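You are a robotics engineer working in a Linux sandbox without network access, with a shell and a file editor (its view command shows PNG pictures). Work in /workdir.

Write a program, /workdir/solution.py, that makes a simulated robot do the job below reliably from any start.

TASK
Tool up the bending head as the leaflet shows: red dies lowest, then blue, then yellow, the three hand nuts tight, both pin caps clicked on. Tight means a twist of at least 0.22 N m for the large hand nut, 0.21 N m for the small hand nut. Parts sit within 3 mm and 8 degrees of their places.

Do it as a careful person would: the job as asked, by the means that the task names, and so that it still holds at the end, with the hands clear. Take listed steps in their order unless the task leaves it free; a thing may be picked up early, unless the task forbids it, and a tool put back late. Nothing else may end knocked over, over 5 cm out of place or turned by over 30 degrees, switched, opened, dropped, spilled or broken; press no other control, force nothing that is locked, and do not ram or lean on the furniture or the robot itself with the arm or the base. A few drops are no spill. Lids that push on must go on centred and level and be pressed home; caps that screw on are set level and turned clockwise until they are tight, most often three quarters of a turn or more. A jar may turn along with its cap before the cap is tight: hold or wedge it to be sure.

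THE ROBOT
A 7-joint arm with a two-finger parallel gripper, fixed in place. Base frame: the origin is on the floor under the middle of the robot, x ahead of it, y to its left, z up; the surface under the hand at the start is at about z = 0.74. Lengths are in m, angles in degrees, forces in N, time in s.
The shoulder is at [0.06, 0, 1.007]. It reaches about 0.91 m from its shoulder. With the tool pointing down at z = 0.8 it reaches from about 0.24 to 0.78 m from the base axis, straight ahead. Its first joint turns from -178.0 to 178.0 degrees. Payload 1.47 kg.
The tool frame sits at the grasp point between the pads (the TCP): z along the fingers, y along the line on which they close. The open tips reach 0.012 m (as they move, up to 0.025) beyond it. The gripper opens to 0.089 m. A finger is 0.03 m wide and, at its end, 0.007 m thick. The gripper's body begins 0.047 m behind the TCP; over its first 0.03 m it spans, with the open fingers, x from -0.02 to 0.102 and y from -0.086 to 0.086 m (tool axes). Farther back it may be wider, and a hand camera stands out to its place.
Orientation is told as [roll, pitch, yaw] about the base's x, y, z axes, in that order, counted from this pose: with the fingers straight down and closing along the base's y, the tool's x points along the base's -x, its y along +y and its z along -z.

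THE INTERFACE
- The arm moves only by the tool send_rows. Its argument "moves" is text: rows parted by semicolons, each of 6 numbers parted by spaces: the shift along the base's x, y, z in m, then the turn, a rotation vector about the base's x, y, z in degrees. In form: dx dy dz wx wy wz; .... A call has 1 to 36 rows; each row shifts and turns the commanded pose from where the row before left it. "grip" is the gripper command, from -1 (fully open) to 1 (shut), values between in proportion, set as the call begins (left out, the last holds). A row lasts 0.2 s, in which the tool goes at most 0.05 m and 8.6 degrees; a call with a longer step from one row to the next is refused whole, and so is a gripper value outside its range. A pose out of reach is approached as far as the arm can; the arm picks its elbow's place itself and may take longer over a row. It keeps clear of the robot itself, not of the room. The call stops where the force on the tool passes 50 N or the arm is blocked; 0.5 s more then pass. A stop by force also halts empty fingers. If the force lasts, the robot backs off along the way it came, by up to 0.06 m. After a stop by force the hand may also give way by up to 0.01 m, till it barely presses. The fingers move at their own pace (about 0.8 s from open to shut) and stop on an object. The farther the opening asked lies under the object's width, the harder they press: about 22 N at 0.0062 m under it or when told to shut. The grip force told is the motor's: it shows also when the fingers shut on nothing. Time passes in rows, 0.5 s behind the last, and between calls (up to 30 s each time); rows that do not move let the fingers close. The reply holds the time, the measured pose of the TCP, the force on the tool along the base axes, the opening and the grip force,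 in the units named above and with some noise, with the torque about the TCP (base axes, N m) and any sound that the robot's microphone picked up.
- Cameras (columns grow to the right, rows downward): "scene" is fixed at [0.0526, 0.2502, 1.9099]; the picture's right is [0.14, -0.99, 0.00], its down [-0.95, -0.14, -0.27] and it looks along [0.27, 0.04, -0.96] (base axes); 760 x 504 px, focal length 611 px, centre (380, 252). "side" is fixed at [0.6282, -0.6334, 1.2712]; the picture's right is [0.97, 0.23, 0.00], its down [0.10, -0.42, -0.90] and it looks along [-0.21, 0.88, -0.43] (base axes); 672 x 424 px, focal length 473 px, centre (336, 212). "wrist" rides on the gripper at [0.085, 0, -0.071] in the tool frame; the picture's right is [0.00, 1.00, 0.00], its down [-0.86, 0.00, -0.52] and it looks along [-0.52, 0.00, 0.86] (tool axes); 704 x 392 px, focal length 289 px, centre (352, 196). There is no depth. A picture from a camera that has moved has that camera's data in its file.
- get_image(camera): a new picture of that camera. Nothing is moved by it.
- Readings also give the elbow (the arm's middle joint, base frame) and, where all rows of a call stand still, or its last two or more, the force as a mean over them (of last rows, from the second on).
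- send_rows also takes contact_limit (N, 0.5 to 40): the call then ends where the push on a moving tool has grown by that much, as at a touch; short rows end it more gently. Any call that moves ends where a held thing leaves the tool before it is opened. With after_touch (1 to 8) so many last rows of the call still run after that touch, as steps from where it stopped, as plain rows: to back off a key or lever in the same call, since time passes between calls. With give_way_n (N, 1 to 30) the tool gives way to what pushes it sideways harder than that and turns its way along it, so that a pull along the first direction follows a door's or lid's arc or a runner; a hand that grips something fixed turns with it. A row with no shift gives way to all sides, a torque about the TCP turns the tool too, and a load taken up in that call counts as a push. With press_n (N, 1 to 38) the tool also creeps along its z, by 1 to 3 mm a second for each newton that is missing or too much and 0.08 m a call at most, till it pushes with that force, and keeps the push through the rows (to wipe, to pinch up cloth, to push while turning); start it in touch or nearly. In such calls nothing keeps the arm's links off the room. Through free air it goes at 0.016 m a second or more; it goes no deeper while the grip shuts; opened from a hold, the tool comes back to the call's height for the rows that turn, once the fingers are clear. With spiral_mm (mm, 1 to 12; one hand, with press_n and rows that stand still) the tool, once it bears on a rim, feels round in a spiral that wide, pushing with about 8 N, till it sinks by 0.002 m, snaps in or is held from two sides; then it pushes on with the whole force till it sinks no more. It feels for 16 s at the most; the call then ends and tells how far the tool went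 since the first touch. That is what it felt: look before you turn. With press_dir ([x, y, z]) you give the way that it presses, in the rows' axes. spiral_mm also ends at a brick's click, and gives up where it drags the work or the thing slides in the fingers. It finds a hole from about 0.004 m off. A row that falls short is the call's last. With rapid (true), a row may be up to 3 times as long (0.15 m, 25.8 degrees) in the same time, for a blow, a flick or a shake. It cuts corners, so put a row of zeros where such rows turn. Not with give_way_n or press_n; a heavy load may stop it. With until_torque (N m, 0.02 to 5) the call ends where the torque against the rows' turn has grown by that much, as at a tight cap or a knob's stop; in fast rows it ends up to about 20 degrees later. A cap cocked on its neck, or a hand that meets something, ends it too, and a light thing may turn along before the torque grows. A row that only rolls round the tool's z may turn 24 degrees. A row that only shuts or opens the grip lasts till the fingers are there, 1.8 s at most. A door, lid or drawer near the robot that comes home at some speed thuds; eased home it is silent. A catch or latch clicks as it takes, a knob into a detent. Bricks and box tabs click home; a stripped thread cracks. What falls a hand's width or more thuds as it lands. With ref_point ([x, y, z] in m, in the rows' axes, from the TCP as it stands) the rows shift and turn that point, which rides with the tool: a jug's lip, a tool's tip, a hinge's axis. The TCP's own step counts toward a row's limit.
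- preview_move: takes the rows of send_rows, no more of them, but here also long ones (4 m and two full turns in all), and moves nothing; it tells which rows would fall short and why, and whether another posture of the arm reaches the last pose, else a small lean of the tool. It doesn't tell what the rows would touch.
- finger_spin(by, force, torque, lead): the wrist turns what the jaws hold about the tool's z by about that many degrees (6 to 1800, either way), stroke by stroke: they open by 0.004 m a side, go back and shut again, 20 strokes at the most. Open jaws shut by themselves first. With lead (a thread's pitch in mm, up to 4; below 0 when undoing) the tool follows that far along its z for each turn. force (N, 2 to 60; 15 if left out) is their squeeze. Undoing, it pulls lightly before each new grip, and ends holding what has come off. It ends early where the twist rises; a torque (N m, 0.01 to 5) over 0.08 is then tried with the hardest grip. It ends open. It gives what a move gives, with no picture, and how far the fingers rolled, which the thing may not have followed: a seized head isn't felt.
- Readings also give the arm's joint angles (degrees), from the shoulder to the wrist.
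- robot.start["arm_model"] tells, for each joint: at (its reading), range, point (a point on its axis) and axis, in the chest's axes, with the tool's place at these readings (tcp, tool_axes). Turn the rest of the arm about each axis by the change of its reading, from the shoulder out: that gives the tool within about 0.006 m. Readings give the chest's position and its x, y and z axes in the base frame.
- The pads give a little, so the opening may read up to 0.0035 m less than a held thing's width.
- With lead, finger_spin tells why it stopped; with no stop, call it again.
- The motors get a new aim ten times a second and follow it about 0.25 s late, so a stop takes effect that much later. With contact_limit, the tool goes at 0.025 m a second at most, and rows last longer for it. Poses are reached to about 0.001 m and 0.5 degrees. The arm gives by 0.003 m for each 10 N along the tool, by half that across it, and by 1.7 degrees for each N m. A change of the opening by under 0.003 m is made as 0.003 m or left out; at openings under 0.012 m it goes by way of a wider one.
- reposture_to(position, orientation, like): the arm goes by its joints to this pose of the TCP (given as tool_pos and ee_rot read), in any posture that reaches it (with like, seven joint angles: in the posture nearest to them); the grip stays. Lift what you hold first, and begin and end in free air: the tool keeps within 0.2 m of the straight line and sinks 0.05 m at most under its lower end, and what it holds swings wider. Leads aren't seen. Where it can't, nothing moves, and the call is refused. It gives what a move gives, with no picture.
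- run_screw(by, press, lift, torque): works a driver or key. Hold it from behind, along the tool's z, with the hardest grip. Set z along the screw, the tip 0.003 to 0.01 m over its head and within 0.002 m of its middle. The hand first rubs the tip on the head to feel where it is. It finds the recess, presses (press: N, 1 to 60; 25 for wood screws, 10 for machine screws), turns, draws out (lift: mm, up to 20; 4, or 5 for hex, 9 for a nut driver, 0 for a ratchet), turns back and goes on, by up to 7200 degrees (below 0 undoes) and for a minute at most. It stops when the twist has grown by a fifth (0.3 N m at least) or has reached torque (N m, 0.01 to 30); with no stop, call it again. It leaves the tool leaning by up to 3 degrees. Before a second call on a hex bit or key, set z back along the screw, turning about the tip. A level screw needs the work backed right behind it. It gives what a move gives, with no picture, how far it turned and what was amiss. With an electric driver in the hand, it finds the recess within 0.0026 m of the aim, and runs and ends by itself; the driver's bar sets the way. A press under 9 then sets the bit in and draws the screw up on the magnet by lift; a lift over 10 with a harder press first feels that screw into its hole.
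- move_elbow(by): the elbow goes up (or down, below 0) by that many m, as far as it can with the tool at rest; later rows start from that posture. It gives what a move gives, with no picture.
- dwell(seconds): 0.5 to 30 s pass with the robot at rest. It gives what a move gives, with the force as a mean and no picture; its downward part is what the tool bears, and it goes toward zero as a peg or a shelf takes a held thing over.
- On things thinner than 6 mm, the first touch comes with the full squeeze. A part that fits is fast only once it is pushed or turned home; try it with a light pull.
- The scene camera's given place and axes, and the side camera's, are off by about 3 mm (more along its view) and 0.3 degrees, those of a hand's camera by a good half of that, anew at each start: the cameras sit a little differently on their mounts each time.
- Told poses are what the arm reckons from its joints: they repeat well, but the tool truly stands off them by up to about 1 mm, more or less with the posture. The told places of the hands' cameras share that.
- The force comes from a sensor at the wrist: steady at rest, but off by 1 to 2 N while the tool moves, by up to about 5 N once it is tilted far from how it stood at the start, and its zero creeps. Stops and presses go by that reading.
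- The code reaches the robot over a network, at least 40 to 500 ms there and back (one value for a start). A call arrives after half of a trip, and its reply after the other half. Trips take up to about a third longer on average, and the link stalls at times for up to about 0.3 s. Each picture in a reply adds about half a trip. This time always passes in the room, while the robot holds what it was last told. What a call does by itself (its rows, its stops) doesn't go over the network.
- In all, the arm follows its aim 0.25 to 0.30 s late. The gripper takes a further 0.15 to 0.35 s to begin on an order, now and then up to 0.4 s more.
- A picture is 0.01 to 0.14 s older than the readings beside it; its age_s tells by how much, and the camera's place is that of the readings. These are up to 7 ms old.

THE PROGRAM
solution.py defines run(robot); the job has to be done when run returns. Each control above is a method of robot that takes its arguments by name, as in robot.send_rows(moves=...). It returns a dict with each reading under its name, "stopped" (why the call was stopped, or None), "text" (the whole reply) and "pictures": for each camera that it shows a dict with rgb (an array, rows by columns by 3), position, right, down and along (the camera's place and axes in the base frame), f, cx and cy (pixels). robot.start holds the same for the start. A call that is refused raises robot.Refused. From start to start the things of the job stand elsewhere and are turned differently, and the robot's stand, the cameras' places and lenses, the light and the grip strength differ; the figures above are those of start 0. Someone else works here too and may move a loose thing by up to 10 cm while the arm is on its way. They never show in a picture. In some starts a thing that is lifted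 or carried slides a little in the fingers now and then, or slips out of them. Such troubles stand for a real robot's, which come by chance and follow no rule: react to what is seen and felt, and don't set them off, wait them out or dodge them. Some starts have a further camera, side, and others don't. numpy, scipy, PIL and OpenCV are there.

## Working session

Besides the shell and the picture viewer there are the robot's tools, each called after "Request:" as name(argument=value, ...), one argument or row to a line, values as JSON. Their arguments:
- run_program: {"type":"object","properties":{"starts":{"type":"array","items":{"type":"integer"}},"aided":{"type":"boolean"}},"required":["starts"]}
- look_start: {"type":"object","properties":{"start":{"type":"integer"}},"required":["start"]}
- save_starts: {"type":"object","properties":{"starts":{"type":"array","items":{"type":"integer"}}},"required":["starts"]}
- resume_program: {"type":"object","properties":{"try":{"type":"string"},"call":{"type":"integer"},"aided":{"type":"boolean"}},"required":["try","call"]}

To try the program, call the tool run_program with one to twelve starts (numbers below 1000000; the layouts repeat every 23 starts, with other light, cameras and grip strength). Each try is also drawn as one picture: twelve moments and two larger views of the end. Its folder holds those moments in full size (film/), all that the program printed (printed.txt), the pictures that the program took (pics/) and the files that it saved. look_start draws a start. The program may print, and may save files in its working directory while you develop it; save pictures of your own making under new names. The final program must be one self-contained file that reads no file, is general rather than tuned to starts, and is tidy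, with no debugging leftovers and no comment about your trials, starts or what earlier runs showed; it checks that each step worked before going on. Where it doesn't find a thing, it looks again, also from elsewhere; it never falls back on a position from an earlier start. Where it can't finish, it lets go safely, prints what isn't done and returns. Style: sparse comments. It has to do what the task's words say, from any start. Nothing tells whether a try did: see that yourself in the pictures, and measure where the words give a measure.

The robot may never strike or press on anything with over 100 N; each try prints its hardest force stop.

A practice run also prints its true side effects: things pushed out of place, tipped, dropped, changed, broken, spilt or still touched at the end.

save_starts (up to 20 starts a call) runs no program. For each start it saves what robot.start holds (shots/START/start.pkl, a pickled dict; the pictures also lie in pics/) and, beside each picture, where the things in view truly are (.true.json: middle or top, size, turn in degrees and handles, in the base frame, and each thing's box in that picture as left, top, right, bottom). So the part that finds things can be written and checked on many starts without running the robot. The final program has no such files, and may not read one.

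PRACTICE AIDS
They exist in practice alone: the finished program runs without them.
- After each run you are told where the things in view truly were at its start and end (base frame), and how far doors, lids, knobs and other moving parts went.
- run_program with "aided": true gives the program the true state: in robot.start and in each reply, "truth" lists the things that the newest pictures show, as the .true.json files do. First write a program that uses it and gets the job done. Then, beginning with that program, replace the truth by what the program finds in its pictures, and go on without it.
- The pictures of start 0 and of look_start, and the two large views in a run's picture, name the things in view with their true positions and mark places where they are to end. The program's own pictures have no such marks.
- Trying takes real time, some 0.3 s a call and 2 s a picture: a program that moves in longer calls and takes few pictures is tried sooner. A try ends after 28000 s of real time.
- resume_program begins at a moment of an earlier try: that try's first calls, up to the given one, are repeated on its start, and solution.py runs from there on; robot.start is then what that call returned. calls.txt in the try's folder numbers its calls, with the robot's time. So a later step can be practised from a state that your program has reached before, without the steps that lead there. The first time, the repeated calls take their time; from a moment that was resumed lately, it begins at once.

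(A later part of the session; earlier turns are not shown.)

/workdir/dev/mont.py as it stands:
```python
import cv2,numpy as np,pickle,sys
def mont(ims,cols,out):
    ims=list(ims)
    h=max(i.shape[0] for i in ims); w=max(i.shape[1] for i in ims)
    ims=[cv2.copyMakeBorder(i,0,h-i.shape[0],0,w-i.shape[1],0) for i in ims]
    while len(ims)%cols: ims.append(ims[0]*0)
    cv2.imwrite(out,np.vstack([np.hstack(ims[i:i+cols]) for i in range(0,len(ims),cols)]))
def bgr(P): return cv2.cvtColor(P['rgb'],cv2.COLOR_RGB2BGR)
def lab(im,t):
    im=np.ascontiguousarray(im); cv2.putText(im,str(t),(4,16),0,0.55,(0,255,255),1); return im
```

```bash
cd /workdir && sed -n 1,130p runs/007_start0/printed.txt | cut -c1-260
```

```text
get_image keys ['stopped', 'text', 'taken', 'truth', 'pictures']
bend red look [-0.82 -0.37  0.    0.    0.    0.24] 0.9944444444444445
   down tcp [-78.7 131.   35.8] err [-0.16  0.23 -0.1   0.02 -0.14 -0.14] F [0.  0.1 0.2] M [-0.01, 0.0, 0.0] w 70.0 0.0  []
   shut tcp [-78.07 131.07  36.2 ] err [ 0.34 -0.17  0.3  -0.03 -0.22 -0.14] F [-0.2 -0.4  0.7] M [-0.01, 0.09, 0.03] w 55.5 21.8  []
   bend red table in hand [ 0.09  0.02 -0.07 -0.01 -0.12  0.16] 1.00
   lifted tcp [-78.21 130.93  55.5 ] err [ 0.14 -0.17 -0.4  -0.11 -0.16 -0.14] F [-0.4  0.1 -5.3] M [-0.06, -0.06, -0.01] w 55.5 22.4  []
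   bend red hover in hand [ 0.17 -0.13 -0.21  0.09  0.12 -0.05] 0.99
   seated tcp [ 0.42  3.8  75.82]
   above tcp [  0.2    3.91 183.9 ] err [-0.08  0.24  0.08  0.2  -0.08  0.01] F [-0.3  0.1 -4.8] M [-0.09, 0.0, 0.0] w 55.5 22.1  []
   in True tcp [ 0.62  3.91 99.5 ] err [ 0.22 -0.06 -1.5   0.06  0.06  0.01] F [ 0.1 -0.2 -5.1] M [-0.01, 0.01, 0.0] w 55.5 21.7  []
   part at [ 0.19 -0.02 23.68  0.06  0.06  0.01]
   bend red low in hand [-0.34 -0.23  0.15 -0.   -0.04  0.04] 0.85
   open tcp [ 0.55  4.12 99.9 ] err [ 0.32  0.14 -1.1   0.06  0.06  0.01] F [-0.1  0.   0. ] M [0.0, -0.02, 0.0] w 63.5 0.0  []
   out tcp [  0.41   3.7  173.4 ] err [-0.08 -0.06 -1.6   0.06  0.06  0.01] F [-0.1 -0.3  0.2] M [0.03, -0.01, 0.0] w 63.5 0.1  []
   SEATED [ 0.12 -0.4   0.11  0.    0.   -5.44] 0.9875
   tab tcp [-9.48 45.47 86.7 ] err [ 0.7  -0.03 -0.    0.    0.   -0.01] F [ 0.5 -0.9  0. ] M [0.05, 0.04, 0.02] w 54.5 0.0 stopped in row 16: the force on the tool changed by as much  []
   tab shut tcp [-9.62 45.61 87.9 ] err [ 0.7   0.17  1.2  -0.   -0.28  0.09] F [2.4 0.5 1.8] M [-0.06, -0.14, 0.06] w 36.0 22.3  []
   SQUARED [-0.44  0.18  0.36  0.    0.   -0.16] 1.0
bend blue look [ 0.01 -0.45  0.    0.    0.   -0.31] 1.0
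   down tcp [-450.65 -130.09   31.1 ] err [ 0.41  0.05 -0.8  -0.1   0.1  -0.19] F [ 0.  -0.2  0. ] M [0.02, 0.0, 0.01] w 69.5 0.1  []
   shut tcp [-450.58 -130.02   31.4 ] err [ 0.51  0.05 -0.5  -0.1  -0.   -0.19] F [ 0.2 -1.4  0.9] M [0.05, 0.03, -0.01] w 55.5 22.6  []
   bend blue table in hand [ 0.21 -0.21 -0.07  0.06 -0.1   0.07] 1.00
   lifted tcp [-450.51 -130.23   51.  ] err [ 0.41 -0.15 -0.9  -0.2  -0.   -0.19] F [ 0.  -0.4 -5.2] M [0.02, -0.02, -0.01] w 55.5 21.9  []
   bend blue hover in hand [-0.15  0.71 -0.3   0.05  0.06  0.33] 0.16
   seated tcp [ -0.07   3.97 100.92]
   above tcp [ -0.15   4.12 179.1 ] err [ 0.05  0.16  0.18  0.19 -0.18  0.18] F [-0.1 -0.2 -0.2] M [0.04, -0.01, 0.0] w 0.0 17.6  []
   in False tcp [ -0.3    4.26 169.  ] err [ 0.05  0.36 -0.    0.12 -0.11  0.08] F [-0.4 -0.6  0.8] M [0.03, 0.0, 0.0] w 0.0 18.2 stopped in row 6: the force on the tool changed by as much a []
   part at [ 0.11  0.43 68.06  0.12 -0.11  0.08]
   bend blue low in hand [ 0.21  0.31  0.03  0.05 -0.38  0.4 ] 0.09
   open tcp [ -0.08   4.05 169.1 ] err [ 0.05  0.06  0.1   0.12 -0.11  0.08] F [-0.2  0.   0. ] M [-0.01, -0.04, 0.0] w 62.8 0.1  []
   out tcp [ -0.3    3.56 198.6 ] err [-0.45 -0.14 -0.4   0.19 -0.18  0.18] F [-0.2 -0.5 -0.2] M [0.07, -0.03, 0.0] w 62.8 0.0  []
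   SEATED [ 0.8  -0.87 -0.72  0.    0.   -3.3 ] 0.2919254658385093
   tab tcp [ -9.98  45.26 105.7 ] err [ 0.2   0.17 -0.45 -0.07 -0.07 -0.11] F [-0.1 -0.2  0.3] M [0.03, -0.01, 0.0] w 53.5 0.1  []
   tab shut tcp [-10.05  45.19 105.9 ] err [ 0.1   0.17 -0.25 -0.07 -0.07 -0.11] F [ 0.  -0.4  0.2] M [0.06, 0.0, 0.01] w 0.0 16.9  []
   SQUARED [ 2.82 -0.19 -0.79  0.    0.    0.01] 0.375
bend yellow look [-1.28  0.35  0.    0.    0.   -0.27] 1.0
   down tcp [-182.26   65.5    27.9 ] err [-0.25 -0.09  0.   -0.22  0.02 -0.13] F [ 0.1 -0.2  0.2] M [0.02, 0.0, 0.01] w 70.5 0.1  []
   shut tcp [-182.4    65.64   28.  ] err [-0.25  0.11  0.1  -0.14 -0.03 -0.13] F [-0.9 -1.8  1.5] M [0.09, -0.01, 0.0] w 55.5 21.7  []
   bend yellow table in hand [-0.02  0.51 -0.08 -0.1  -0.1   0.05] 0.97
   lifted tcp [-181.98   65.35   47.6 ] err [-0.15 -0.39 -0.3  -0.22  0.02 -0.13] F [ 0.  -0.4 -4.4] M [0.06, 0.04, 0.0] w 55.5 22.3  []
   bend yellow hover in hand [ 0.51 -1.06 -0.67  0.2  -0.13  0.04] 0.99
   seated tcp [  0.54   3.13 123.16]
   above tcp [ -0.01   2.85 174.9 ] err [-0.59  0.19 -0.26 -0.09  0.24 -0.27] F [-0.2 -0.1 -4.3] M [-0.02, -0.02, 0.0] w 55.5 21.8  []
   in True tcp [  0.77   3.2  120.3 ] err [ 0.21 -0.11 -1.36 -0.09 -0.04  0.13] F [-0.5 -0.2 -4.8] M [0.01, -0.05, 0.0] w 55.5 22.1  []
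   part at [ 0.24 -0.16 -2.86 -0.09 -0.04  0.13]
   bend yellow low in hand [-0.3  -0.01  0.39 -0.03  0.1  -0.06] 0.92
   open tcp [  0.77   3.06 120.7 ] err [ 0.11 -0.21 -0.96 -0.02 -0.12  0.13] F [-0.3 -0.1  0. ] M [0.01, -0.04, -0.01] w 63.5 0.1  []
   out tcp [  0.77   3.06 174.3 ] err [ 0.11 -0.21 -0.7  -0.02 -0.12  0.13] F [-0.2 -0.1  0. ] M [0.01, -0.03, -0.01] w 63.5 0.0  []
   SEATED [0.74 0.18 0.09 0.   0.   2.14] 0.2261904761904762
   tab tcp [ -9.84  44.98 128.2 ] err [ 0.1  -0.13  0.05 -0.07  0.07  0.09] F [0.1 0.  0.4] M [0.0, 0.02, 0.0] w 54.5 0.2  []
   tab shut tcp [ -9.91  44.62 127.7 ] err [-0.2  -0.33 -0.45  0.    0.    0.09] F [-0.1 -0.2  0.3] M [0.03, -0.01, 0.0] w 0.0 17.9  []
   SQUARED [ 1.47 -0.68 -1.86  0.    0.   -2.61] 0.40875912408759124
pin look [-1.02 -0.02  0.    0.    0.    0.13] 0.75
   down tcp [-414.94   45.68  119.1 ] err [-0.78 -0.08 -0.75 -0.05 -0.19 -0.13] F [-0.3 -0.3  0.3] M [0.05, -0.04, 0.0] w 32.5 0.1  []
   shut tcp [-415.01   45.76  119.4 ] err [-0.78  0.02 -0.45 -0.05 -0.19 -0.13] F [-0.1  0.   0.4] M [0.0, -0.01, 0.0] w 18.0 22.2  []
   pin table in hand [-0.15 -0.06 -0.16 -0.55 -0.21  0.  ] 0.67
   lifted tcp [-414.8    46.11  140.  ] err [-0.38  0.12  0.15 -0.05 -0.19 -0.13] F [-0.3 -0.1 -0.3] M [0.01, -0.04, 0.0] w 18.0 22.1  []
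   pin hover in hand [ 0.05 -0.36 -0.32  0.15  0.15 -0.  ] 0.88
   seated tcp [ -3.04  32.88 145.41]
   above tcp [ -2.96  32.9  234.9 ] err [ 0.07 -0.04  0.08  0.04 -0.03  0.15] F [-0.5 -0.1 -0.4] M [0.0, -0.07, 0.0] w 18.0 22.0  []
   in True tcp [ -2.89  33.25 144.9 ] err [ 0.37  0.16  0.99  0.04 -0.03  0.15] F [-0.1  0.  -0.1] M [-0.02, -0.04, 0.0] w 18.0 21.9  []
   part at [ 0.42  0.23 -0.51  0.04 -0.03  0.15]
   pin low in hand [ 0.01 -0.09  0.2   0.07 -0.02  0.  ] 0.52
   open tcp [ -2.96  33.18 144.9 ] err [ 0.27  0.16  0.99  0.04 -0.03  0.15] F [-0.1 -0.1  0. ] M [0.01, -0.01, 0.0] w 24.8 0.0  []
   out tcp [ -2.82  32.47 176.  ] err [-0.13 -0.44  1.    0.11 -0.09  0.15] F [-0.2 -0.2 -0.1] M [0.02, -0.03, -0.01] w 24.8 0.0  []
   SEATED [ 0.4   0.42 -2.46  0.    0.    0.16] 0.6790123456790124
clamp red look [ 0.63  0.06  0.    0.    0.   -0.11] 0.023622047244094488
   down tcp [-319.97  131.18   44.3 ] err [ 0.24  0.2  -0.   -0.07 -0.07  0.11] F [-0.3 -0.5  1. ] M [-0.01, -0.04, -0.01] w 55.5 0.3 stopped in row 5: the force on the tool changed by as much a []
   shut tcp [-319.9   130.97   43.8 ] err [ 0.14 -0.   -0.5  -0.07 -0.07  0.11] F [-0.7 -0.2  0.1] M [0.02, -0.09, 0.0] w 0.0 18.1  []
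   clamp red table in hand [ 0.02 -0.17  0.07 -0.18 -0.08 -0.1 ] 0.11
   lifted tcp [-319.83  130.9    64.2 ] err [ 0.14 -0.1  -0.1  -0.07 -0.07  0.11] F [-0.2  0.   0.1] M [0.0, -0.03, -0.01] w 0.0 18.3  []
   clamp red hover in hand [-0.2   0.47  3.32  0.65 -1.84  0.28] 0.37
   seated tcp [-48.52  23.64  87.7 ]
   above tcp [-48.76  23.49 171.9 ] err [-0.27  0.07  0.2   0.27  0.04  0.09] F [-0.6 -0.3  0.2] M [0.04, -0.07, 0.0] w 0.0 17.4  []
   in True tcp [-48.2   23.63 102.  ] err [ 0.23 -0.23  1.    0.2   0.11  0.09] F [-0.3 -0.3  0. ] M [0.04, -0.05, -0.01] w 0.0 17.9  []
   part at [ 0.12 -0.08 14.37  0.2   0.11  0.09]
   clamp red low in hand [ 0.66  1.41  0.09  1.05 -1.26  0.43] 0.43
   open tcp [-48.34  23.77 102.1 ] err [ 0.23 -0.03  1.1  -0.15  0.04  0.08] F [-0.4  0.2  0.4] M [-0.04, -0.06, 0.0] w 49.5 0.0  []
   out tcp [-48.69  23.7  176.  ] err [-0.07  0.17  1.   -0.15  0.04  0.08] F [-0.1  0.1  0.1] M [-0.01, -0.01, -0.01] w 49.5 0.1  []
   SEATED [-0.51  0.14  0.44  0.    0.    0.7 ] 0.3274336283185841
clamp blue look [-0.24  0.68  0.    0.    0.    0.35] 1.0
   down tcp [-159.43  -61.61   35.4 ] err [ 0.48 -0.25  0.64  0.14 -0.02 -0.25] F [-0.1 -0.1  0.2] M [0.0, -0.01, 0.0] w 56.5 0.0  []
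   shut tcp [-159.72  -61.47   35.6 ] err [ 0.38  0.05  0.84  0.14 -0.02 -0.15] F [-0.1  0.1  0.1] M [-0.02, -0.03, 0.01] w 42.0 22.1  []
   clamp blue table in hand [-0.42 -0.12  0.17 -0.08 -0.47  0.05] 1.00
   lifted tcp [-160.    -61.89   55.1 ] err [-0.12 -0.05  0.34  0.06 -0.08 -0.15] F [-0.1 -0.2 -2.8] M [0.0, -0.03, -0.01] w 42.0 22.0  []
   clamp blue hover in hand [-0.45  0.34  0.36  0.06 -0.23  0.01] 1.00
   seated tcp [-47.43  23.14 105.8 ]
   above tcp [-46.85  23.42 160.1 ] err [ 0.61 -0.21  0.3   0.08 -0.23 -0.13] F [-0.3 -0.5 -2.9] M [0.04, -0.05, 0.0] w 42.0 22.2  []
   in False tcp [-47.35  23.21 155.4 ] err [ 0.11 -0.01 -0.    0.01 -0.01 -0.13] F [-0.1 -0.2 -2.1] M [-0.01, -0.03, 0.0] w 42.0 21.8 stopped in row 5: the force on the tool changed by as much a []
   part at [ 0.14  0.02 49.6   0.01 -0.01 -0.13]
   clamp blue low in hand [-0.04  0.08  0.13  0.04  0.61  0.  ] 1.00
   open tcp [-47.35  23.49 155.6 ] err [ 0.31  0.19  0.2   0.08 -0.08 -0.13] F [-0.1 -0.3  0.4] M [0.03, -0.02, -0.01] w 48.8 0.2  []
   out tcp [-47.49  23.49 186.4 ] err [ 0.21  0.29  1.    0.08 -0.08 -0.13] F [ 0.  -0.3  0.2] M [0.04, 0.0, 0.0] w 48.8 0.1  []
   SEATED [ 0.01  0.37  0.96  0.    0.   -0.15] 0.6712328767123288
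clamp yellow look [-0.54 -0.1   0.    0.    0.    0.26] 1.0
   down tcp [-220.22 -215.07   31.1 ] err [ 0.11  0.25  0.34  0.1  -0.03  0.04] F [-0.1 -0.2  0. ] M [0.02, -0.01, 0.0] w 55.5 0.1  []
   shut tcp [-220.22 -215.07   31.2 ] err [ 0.11  0.25  0.44  0.1  -0.03  0.04] F [ 0.2 -0.2  0.5] M [0.01, 0.02, 0.0] w 42.0 21.7  []
   clamp yellow table in hand [ 0.39 -0.61 -0.26  0.31  0.07  0.13] 1.00
   lifted tcp [-220.07 -215.92   51.2 ] err [-0.39 -0.45  0.44  0.    0.    0.04] F [-0.5 -0.2 -2.4] M [0.01, -0.07, -0.01] w 42.0 21.6  []
   clamp yellow hover in hand [ 0.06  0.57  0.84 -0.35 -0.64 -0.07] 1.00
   seated tcp [-46.7   23.12 127.49]
   above tcp [-46.64  22.93 155.4 ] err [-0.1  -0.18 -0.09 -0.16 -0.09 -0.02] F [ 0.1 -0.5 -2.5] M [0.05, 0.01, 0.0] w 42.0 21.5  []
   in True tcp [-46.71  23.   126.4 ] err [-0.1  -0.08  0.41 -0.23 -0.02  0.08] F [-0.2 -0.2 -2.3] M [0.01, -0.04, -0.01] w 42.0 21.5  []
   part at [-0.11 -0.22 -1.15 -0.23 -0.02  0.08]
   clamp yellow low in hand [-0.79 -0.22  0.34  0.39  0.65  0.32] 0.81
   open tcp [-46.71  23.28 126.9 ] err [ 0.1   0.12  0.91 -0.16 -0.09  0.08] F [-0.1  0.1  0.2] M [-0.02, -0.02, 0.0] w 48.8 0.1  []
   out tcp [-46.43  23.   176.4 ] err [ 0.1  -0.28  1.4  -0.16 -0.09  0.08] F [-0.5  0.   0. ] M [-0.01, -0.07, -0.01] w 48.8 0.2  []
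   SEATED [ 1.6   1.02 -1.98  0.    0.    0.74] 0.3902439024390244
wiper red look [0.03 0.09 0.   0.   0.   0.02] 1.0
   down tcp [ 440.25 -185.26   40.  ] err [ 0.1  -0.44  0.46 -0.19 -0.12  0.08] F [0.1 0.  0.3] M [-0.01, 0.02, 0.0] w 45.5 0.1  []
   shut tcp [ 440.32 -185.19   40.2 ] err [ 0.2  -0.44  0.66 -0.18 -0.22  0.08] F [ 0.4 -0.1  0.5] M [0.01, -0.05, -0.03] w 32.0 21.6  []
   wiper red table in hand [ 0.02  0.31 -0.06  0.09 -0.04 -0.01] 0.97
   lifted tcp [ 440.03 -184.9    59.8 ] err [ 0.2  -0.04  0.26 -0.19 -0.12  0.08] F [ 0.1  0.1 -2.8] M [-0.05, 0.01, -0.01] w 31.5 22.1  []
   wiper red hover in hand [ 0.81  0.26  1.71 -0.56  1.38  0.25] 0.99
   seated tcp [ 64.62 -11.61  81.71]
   above tcp [ 65.28 -11.54 172.3 ] err [ 0.51 -0.42 -0.41  0.07  0.02  0.07] F [-0.2 -0.6 -2.9] M [0.0, -0.05, -0.02] w 31.5 21.5  []
   in False tcp [ 64.99 -11.26  93.3 ] err [ 0.51 -0.02 -0.   -0.36  0.02  0.17] F [-0.5 -0.3 -1.9] M [0.03, -0.05, 0.04] w 31.5 21.8 stopped in row 29: the force on the tool changed by as much  []
   part at [ 0.49 -0.27 11.57 -0.36  0.02  0.17]
   wiper red low in hand [-0.1   0.23 -0.18 -0.29 -0.02 -0.07] 0.72
   open tcp [ 64.43 -11.12  94.3 ] err [ 0.21  0.48  1.   -0.01  0.09  0.27] F [-0.3  2.   1.7] M [-0.14, 0.03, 0.07] w 39.5 0.0  []
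   out tcp [ 64.57 -11.4  175.5 ] err [0.11 0.18 0.5  0.21 0.02 0.06] F [-0.3 -0.2 -0.2] M [0.02, -0.04, -0.01] w 39.5 0.0  []
   SEATED [ 0.19  0.19  0.37  0.    0.   -0.11] 1.0
wiper blue look [-1.1  -0.27  0.    0.    0.    0.45] 1.0
   down tcp [148.07  -7.52  36.1 ] err [ 0.18  0.24  0.56  0.21  0.08 -0.25] F [ 0.1 -0.1  0.2] M [0.0, 0.02, -0.01] w 46.5 0.1  []
   shut tcp [148.14  -7.59  36.  ] err [ 0.18  0.14  0.46  0.28  0.01 -0.25] F [ 0.4 -0.4  0.3] M [0.05, 0.03, -0.01] w 31.5 21.7  []
   wiper blue table in hand [ 0.19 -0.61 -0.18  0.01 -0.22  0.25] 1.00
   lifted tcp [148.07  -7.52  55.8 ] err [ 0.18  0.24  0.26  0.28  0.01 -0.25] F [-0.1 -0.4 -2.5] M [0.07, -0.02, -0.01] w 31.5 22.3  []
   wiper blue hover in hand [-0.23  0.89 -0.16  0.29  0.37  0.24] 0.99
   seated tcp [ 64.39 -11.57 105.59]
   above tcp [ 64.57 -11.26 166.  ] err [ 0.34  0.1  -0.59 -0.17  0.1   0.05] F [-0.2  0.  -2.5] M [-0.02, -0.05, -0.01] w 31.5 22.7  []
```

```bash
cd /workdir && sed -n 1,60p runs/007_start0/calls.txt | cut -c1-200
```

```text
1 1.2 s send_rows
2 4.7 s reposture_to
3 6.6 s send_rows
4 6.7 s get_image
5 7.6 s send_rows
6 9.3 s send_rows
7 11.2 s send_rows
8 11.3 s get_image
9 12.5 s send_rows
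10 13.7 s send_rows
11 15.7 s send_rows
12 17.5 s reposture_to
13 18.5 s send_rows
14 18.6 s get_image
15 19.6 s send_rows
16 25.8 s send_rows
17 25.9 s get_image
18 27.3 s send_rows
19 30.9 s send_rows
20 31.1 s get_image
21 32.4 s send_rows
22 33.7 s send_rows
23 34.9 s reposture_to
24 36.1 s send_rows
25 40.1 s send_rows
26 42.1 s send_rows
27 43.3 s send_rows
28 45.0 s send_rows
29 45.1 s get_image
30 46.6 s send_rows
31 48.2 s send_rows
32 50.0 s reposture_to
33 51.8 s send_rows
34 52.0 s get_image
35 52.9 s send_rows
36 54.5 s send_rows
37 56.5 s send_rows
38 56.6 s get_image
39 57.7 s send_rows
40 59.0 s send_rows
41 61.0 s send_rows
42 62.9 s reposture_to
43 64.0 s send_rows
44 64.1 s get_image
45 65.0 s send_rows
46 66.9 s send_rows
47 67.1 s get_image
48 68.8 s send_rows
49 70.6 s send_rows
50 70.8 s get_image
51 71.9 s send_rows
52 73.0 s send_rows
53 74.0 s reposture_to
54 75.2 s send_rows
55 79.0 s send_rows
56 80.9 s send_rows
57 82.3 s send_rows
58 84.1 s send_rows
59 84.3 s get_image
60 85.8 s send_rows
```

```bash
cd /workdir && python3 -c "
import sys; sys.path.insert(0,'dev')
from mont import *
d='runs/007_start0/'
mont([lab(cv2.imread(d+f),f) for f in ['023_clamp red_pre.jpg','030_clamp_blue_hover.jpg','031_clamp_blue_low.jpg','032_clamp_blue_seated.jpg']],2,'tmp/a.png')"
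```

```text
(no output)
```

View /workdir/tmp/a.png

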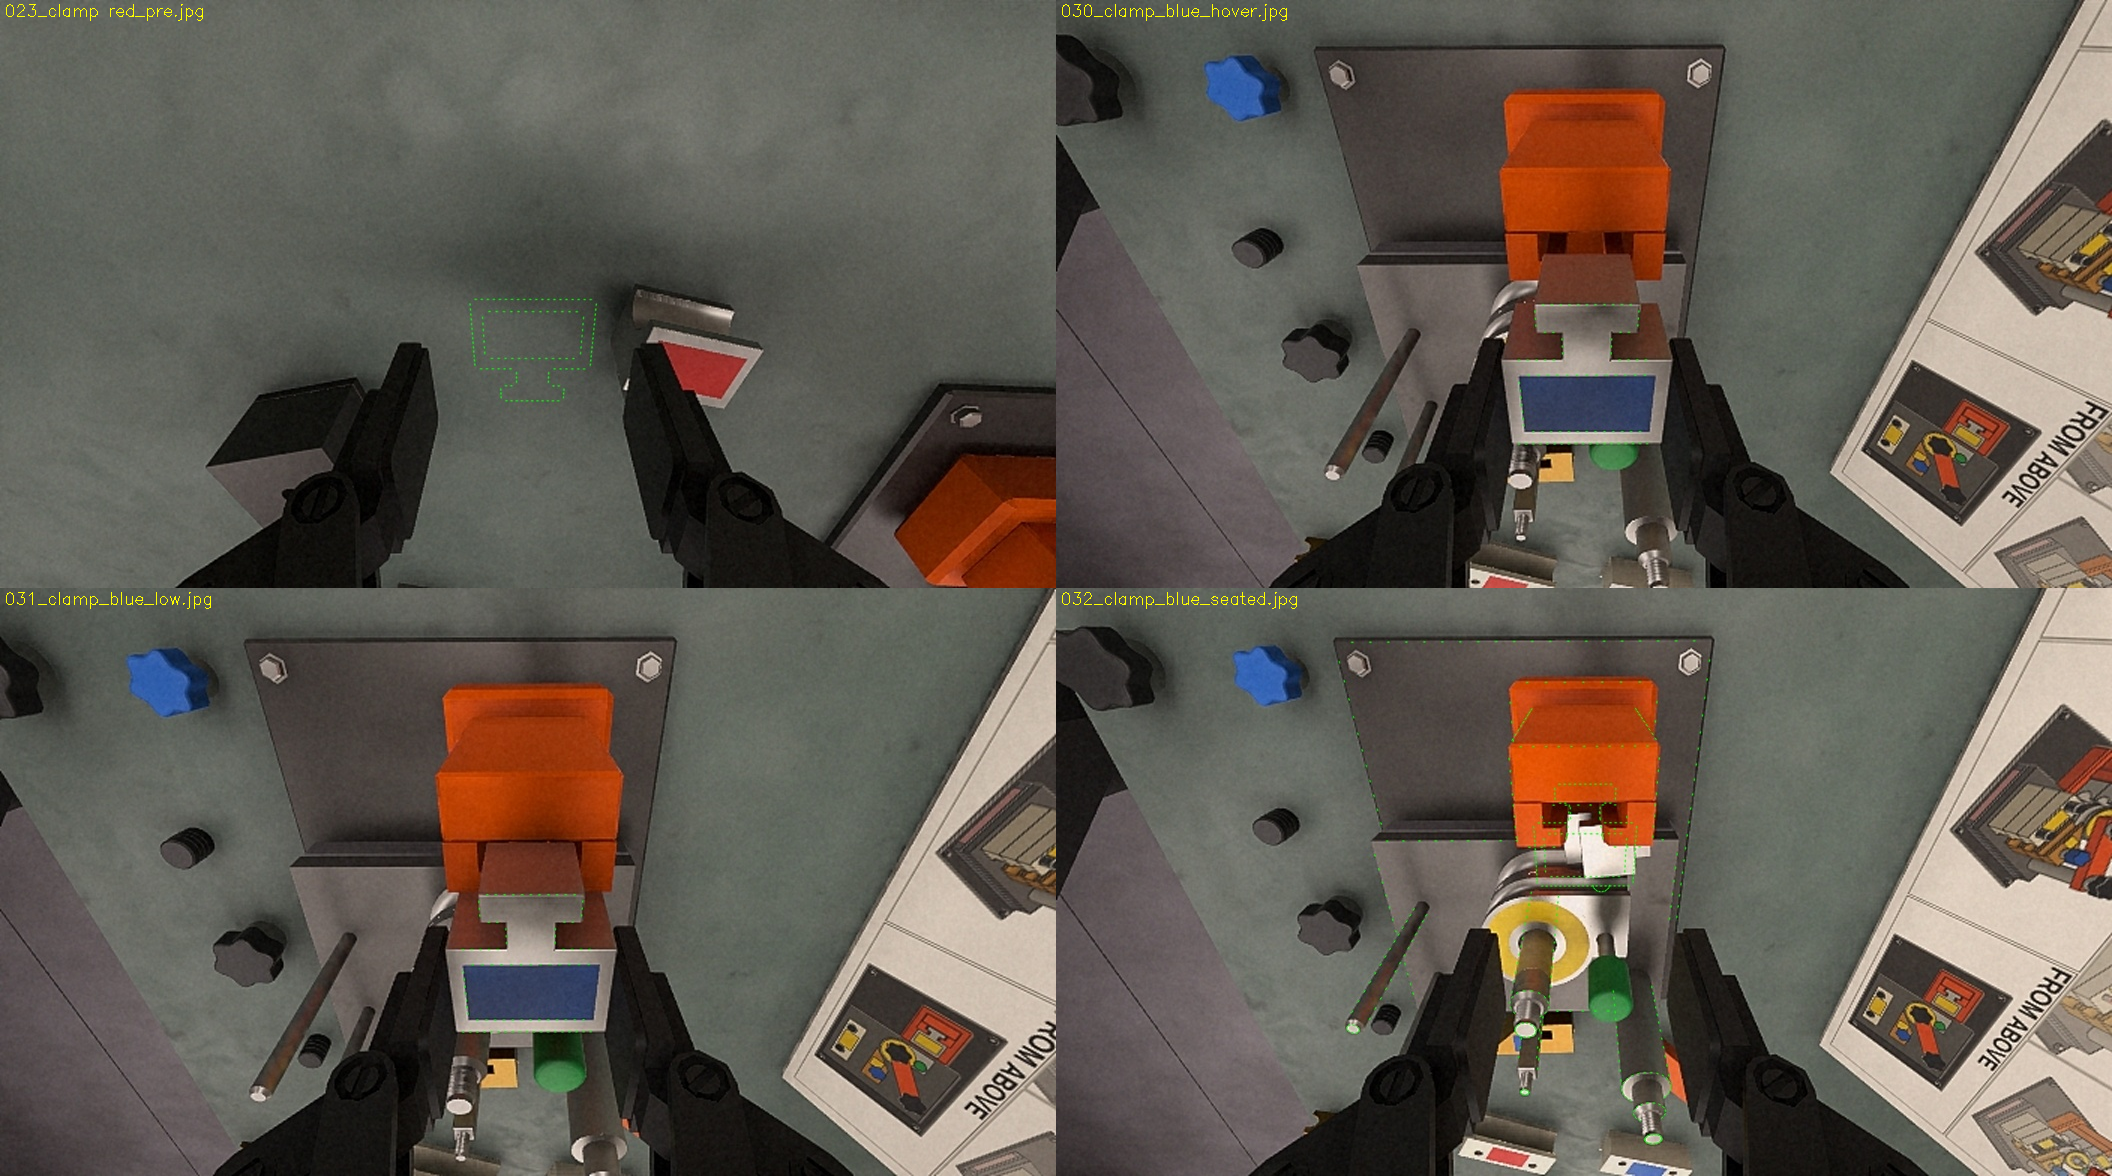

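```bash
cd /workdir && python3 -c "
import sys,json; sys.path.insert(0,'dev')
from mont import *
ims=[]
for s in range(23):
    st=pickle.load(open(f'shots/{s}/start.pkl','rb')); P=st['pictures']['scene']
    tr=json.load(open(f'shots/{s}/pics/000_scene.true.json'))
    if s==0: print(list(st), list(P), json.dumps(tr)[:700])
    th=tr['things'] if isinstance(tr,dict) else tr
    print(s,list(st['pictures']),P['rgb'].shape,P['f'],np.round(P['position'],2),len(th),set(round(t['foot_top_z'][0],3) for t in th),st['tool_pos'],st['chest position'],st['pictures']['wrist']['f'],st['pictures']['wrist']['rgb'].shape)
    ims.append(lab(cv2.resize(bgr(P),(660,438)),s))
mont(ims[:12],3,'tmp/a.png');mont(ims[12:],3,'tmp/b.png')"
```

```text
['stopped', 'text', 'time', 'tool_pos', 'ee_rot', 'ft_force', 'torque', 'gripper_width', 'grasp_force', 'joint angles', 'elbow', 'chest position', 'chest axes', 'pictures', 'arm_model'] ['position', 'right', 'down', 'along', 'f', 'cx', 'cy', 'age_s', 'rgb'] {"time_s": 0.0, "things": [{"name": "large bend die", "centre": [0.464, 0.505, 0.755], "size": [0.056, 0.072, 0.03], "yaw": -35.0, "tilt": 0, "foot_top_z": [0.74, 0.77], "box": [264, 176, 305, 211]}, {"name": "medium bend die", "centre": [0.013, 0.585, 0.753], "size": [0.056, 0.072, 0.026], "yaw": 1.0, "tilt": 0, "foot_top_z": [0.74, 0.766], "box": [174, 401, 221, 433]}, {"name": "small bend die", "centre": [0.346, 0.527, 0.751], "size": [0.056, 0.072, 0.022], "yaw": -122.0, "tilt": 0, "foot_top_z": [0.74, 0.762], "box": [248, 225, 282, 266]}, {"name": "large clamp die", "centre": [0.282, 0.664, 0.755], "size": [0.046, 0.042, 0.03], "yaw": 48.0, "tilt": 0, "foot_top_z": [0.74, 0.77], "box": 
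0 ['scene', 'wrist', 'side'] (504, 760, 3) 611.3 [0.05 0.25 1.91] 16 {0.74, 0.745} [0.3917, 0.0003, 1.1097] [-0.0001, -0.0001, 1.0072] 288.6 (392, 704, 3)
1 ['scene', 'wrist', 'side'] (504, 760, 3) 407.9 [ 0.48 -0.02  1.86] 16 {0.74, 0.745} [0.1054, 0.4382, 1.1445] [-0.0001, -0.0001, 1.0069] 288.6 (392, 704, 3)
2 ['scene', 'wrist', 'side'] (504, 760, 3) 604.5 [0.58 0.43 1.96] 16 {0.74, 0.745} [0.4126, 0.2097, 1.0573] [0.0001, -0.0, 1.0072] 288.6 (392, 704, 3)
3 ['scene', 'wrist', 'side'] (504, 760, 3) 692.4 [ 0.14 -0.09  2.21] 16 {0.74, 0.745} [0.3881, 0.0556, 1.0613] [-0.0002, 0.0001, 1.0071] 288.6 (392, 704, 3)
4 ['scene', 'wrist', 'side'] (504, 760, 3) 620.5 [ 0.23 -0.15  1.85] 16 {0.74, 0.745} [0.3875, 0.1784, 1.1356] [0.0, -0.0001, 1.0071] 288.6 (392, 704, 3)
5 ['scene', 'wrist', 'side'] (504, 760, 3) 692.4 [ 0.17 -0.13  2.25] 16 {0.74, 0.745} [0.4484, -0.1137, 1.1148] [0.0, 0.0001, 1.0069] 288.6 (392, 704, 3)
6 ['scene', 'wrist', 'side'] (504, 760, 3) 522.2 [0.07 0.26 1.88] 16 {0.74, 0.745} [0.3856, 0.1088, 1.1617] [0.0001, 0.0002, 1.007] 288.6 (392, 704, 3)
7 ['scene', 'wrist', 'side'] (504, 760, 3) 565.6 [0.2  0.03 1.94] 16 {0.74, 0.745} [0.4384, -0.0255, 1.0665] [0.0001, -0.0001, 1.007] 288.6 (392, 704, 3)
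8 ['scene', 'wrist', 'side'] (504, 760, 3) 578.2 [0.1  0.17 1.91] 16 {0.74, 0.745} [0.4192, 0.2216, 1.054] [-0.0, 0.0001, 1.007] 288.6 (392, 704, 3)
9 ['scene', 'wrist', 'side'] (504, 760, 3) 680.2 [0.25 0.18 1.93] 16 {0.74, 0.745} [0.3881, 0.169, 1.0525] [0.0, -0.0001, 1.0071] 288.6 (392, 704, 3)
10 ['scene', 'wrist', 'side'] (504, 760, 3) 682.7 [0.31 0.01 2.26] 16 {0.74, 0.745} [0.4643, 0.2495, 1.1465] [-0.0001, 0.0001, 1.0068] 288.6 (392, 704, 3)
11 ['scene', 'wrist', 'side'] (504, 760, 3) 653.4 [0.71 0.13 1.93] 16 {0.74, 0.745} [0.3613, 0.3004, 1.1492] [0.0001, 0.0001, 1.0069] 288.6 (392, 704, 3)
12 ['scene', 'wrist', 'side'] (504, 760, 3) 593.6 [0.13 0.16 1.89] 16 {0.74, 0.745} [-0.0693, 0.4332, 1.0801] [-0.0, -0.0, 1.0071] 288.6 (392, 704, 3)
13 ['scene', 'wrist', 'side'] (504, 760, 3) 645.0 [ 0.29 -0.01  1.93] 16 {0.74, 0.745} [0.3746, 0.1137, 1.0915] [-0.0002, -0.0, 1.007] 288.6 (392, 704, 3)
14 ['scene', 'wrist', 'side'] (504, 760, 3) 463.5 [0.55 0.13 1.88] 16 {0.74, 0.745} [0.3296, 0.2366, 1.1428] [-0.0, -0.0, 1.0071] 288.6 (392, 704, 3)
15 ['scene', 'wrist', 'side'] (504, 760, 3) 599.1 [0.03 0.27 1.93] 16 {0.74, 0.745} [0.4161, 0.3347, 1.0672] [-0.0001, 0.0, 1.0071] 288.6 (392, 704, 3)
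16 ['scene', 'wrist', 'side'] (504, 760, 3) 578.7 [0.4  0.05 1.94] 16 {0.74, 0.745} [0.233, 0.3697, 1.1312] [-0.0, 0.0, 1.0069] 288.6 (392, 704, 3)
17 ['scene', 'wrist', 'side'] (504, 760, 3) 580.9 [0.47 0.32 1.94] 16 {0.74, 0.745} [0.3628, 0.1464, 1.1083] [0.0001, 0.0001, 1.0068] 288.6 (392, 704, 3)
18 ['scene', 'wrist', 'side'] (504, 760, 3) 533.6 [-0.03  0.44  1.83] 16 {0.74, 0.745} [0.3671, 0.1373, 1.0575] [0.0001, 0.0001, 1.0068] 288.6 (392, 704, 3)
19 ['scene', 'wrist', 'side'] (504, 760, 3) 653.2 [0.2  0.23 1.96] 16 {0.74, 0.745} [-0.0087, 0.4898, 1.068] [0.0, 0.0001, 1.0068] 288.6 (392, 704, 3)
20 ['scene', 'wrist', 'side'] (504, 760, 3) 670.1 [0.3  0.21 1.94] 16 {0.74, 0.745} [0.373, 0.2012, 1.0958] [0.0, 0.0001, 1.0069] 288.6 (392, 704, 3)
21 ['scene', 'wrist', 'side'] (504, 760, 3) 692.4 [ 0.33 -0.13  2.25] 16 {0.74, 0.745} [0.2049, 0.422, 1.1036] [0.0001, -0.0002, 1.007] 288.6 (392, 704, 3)
22 ['scene', 'wrist', 'side'] (504, 760, 3) 559.6 [0.27 0.2  1.94] 16 {0.74, 0.745} [-0.0173, 0.4248, 1.0824] [0.0001, 0.0002, 1.0069] 288.6 (392, 704, 3)
```

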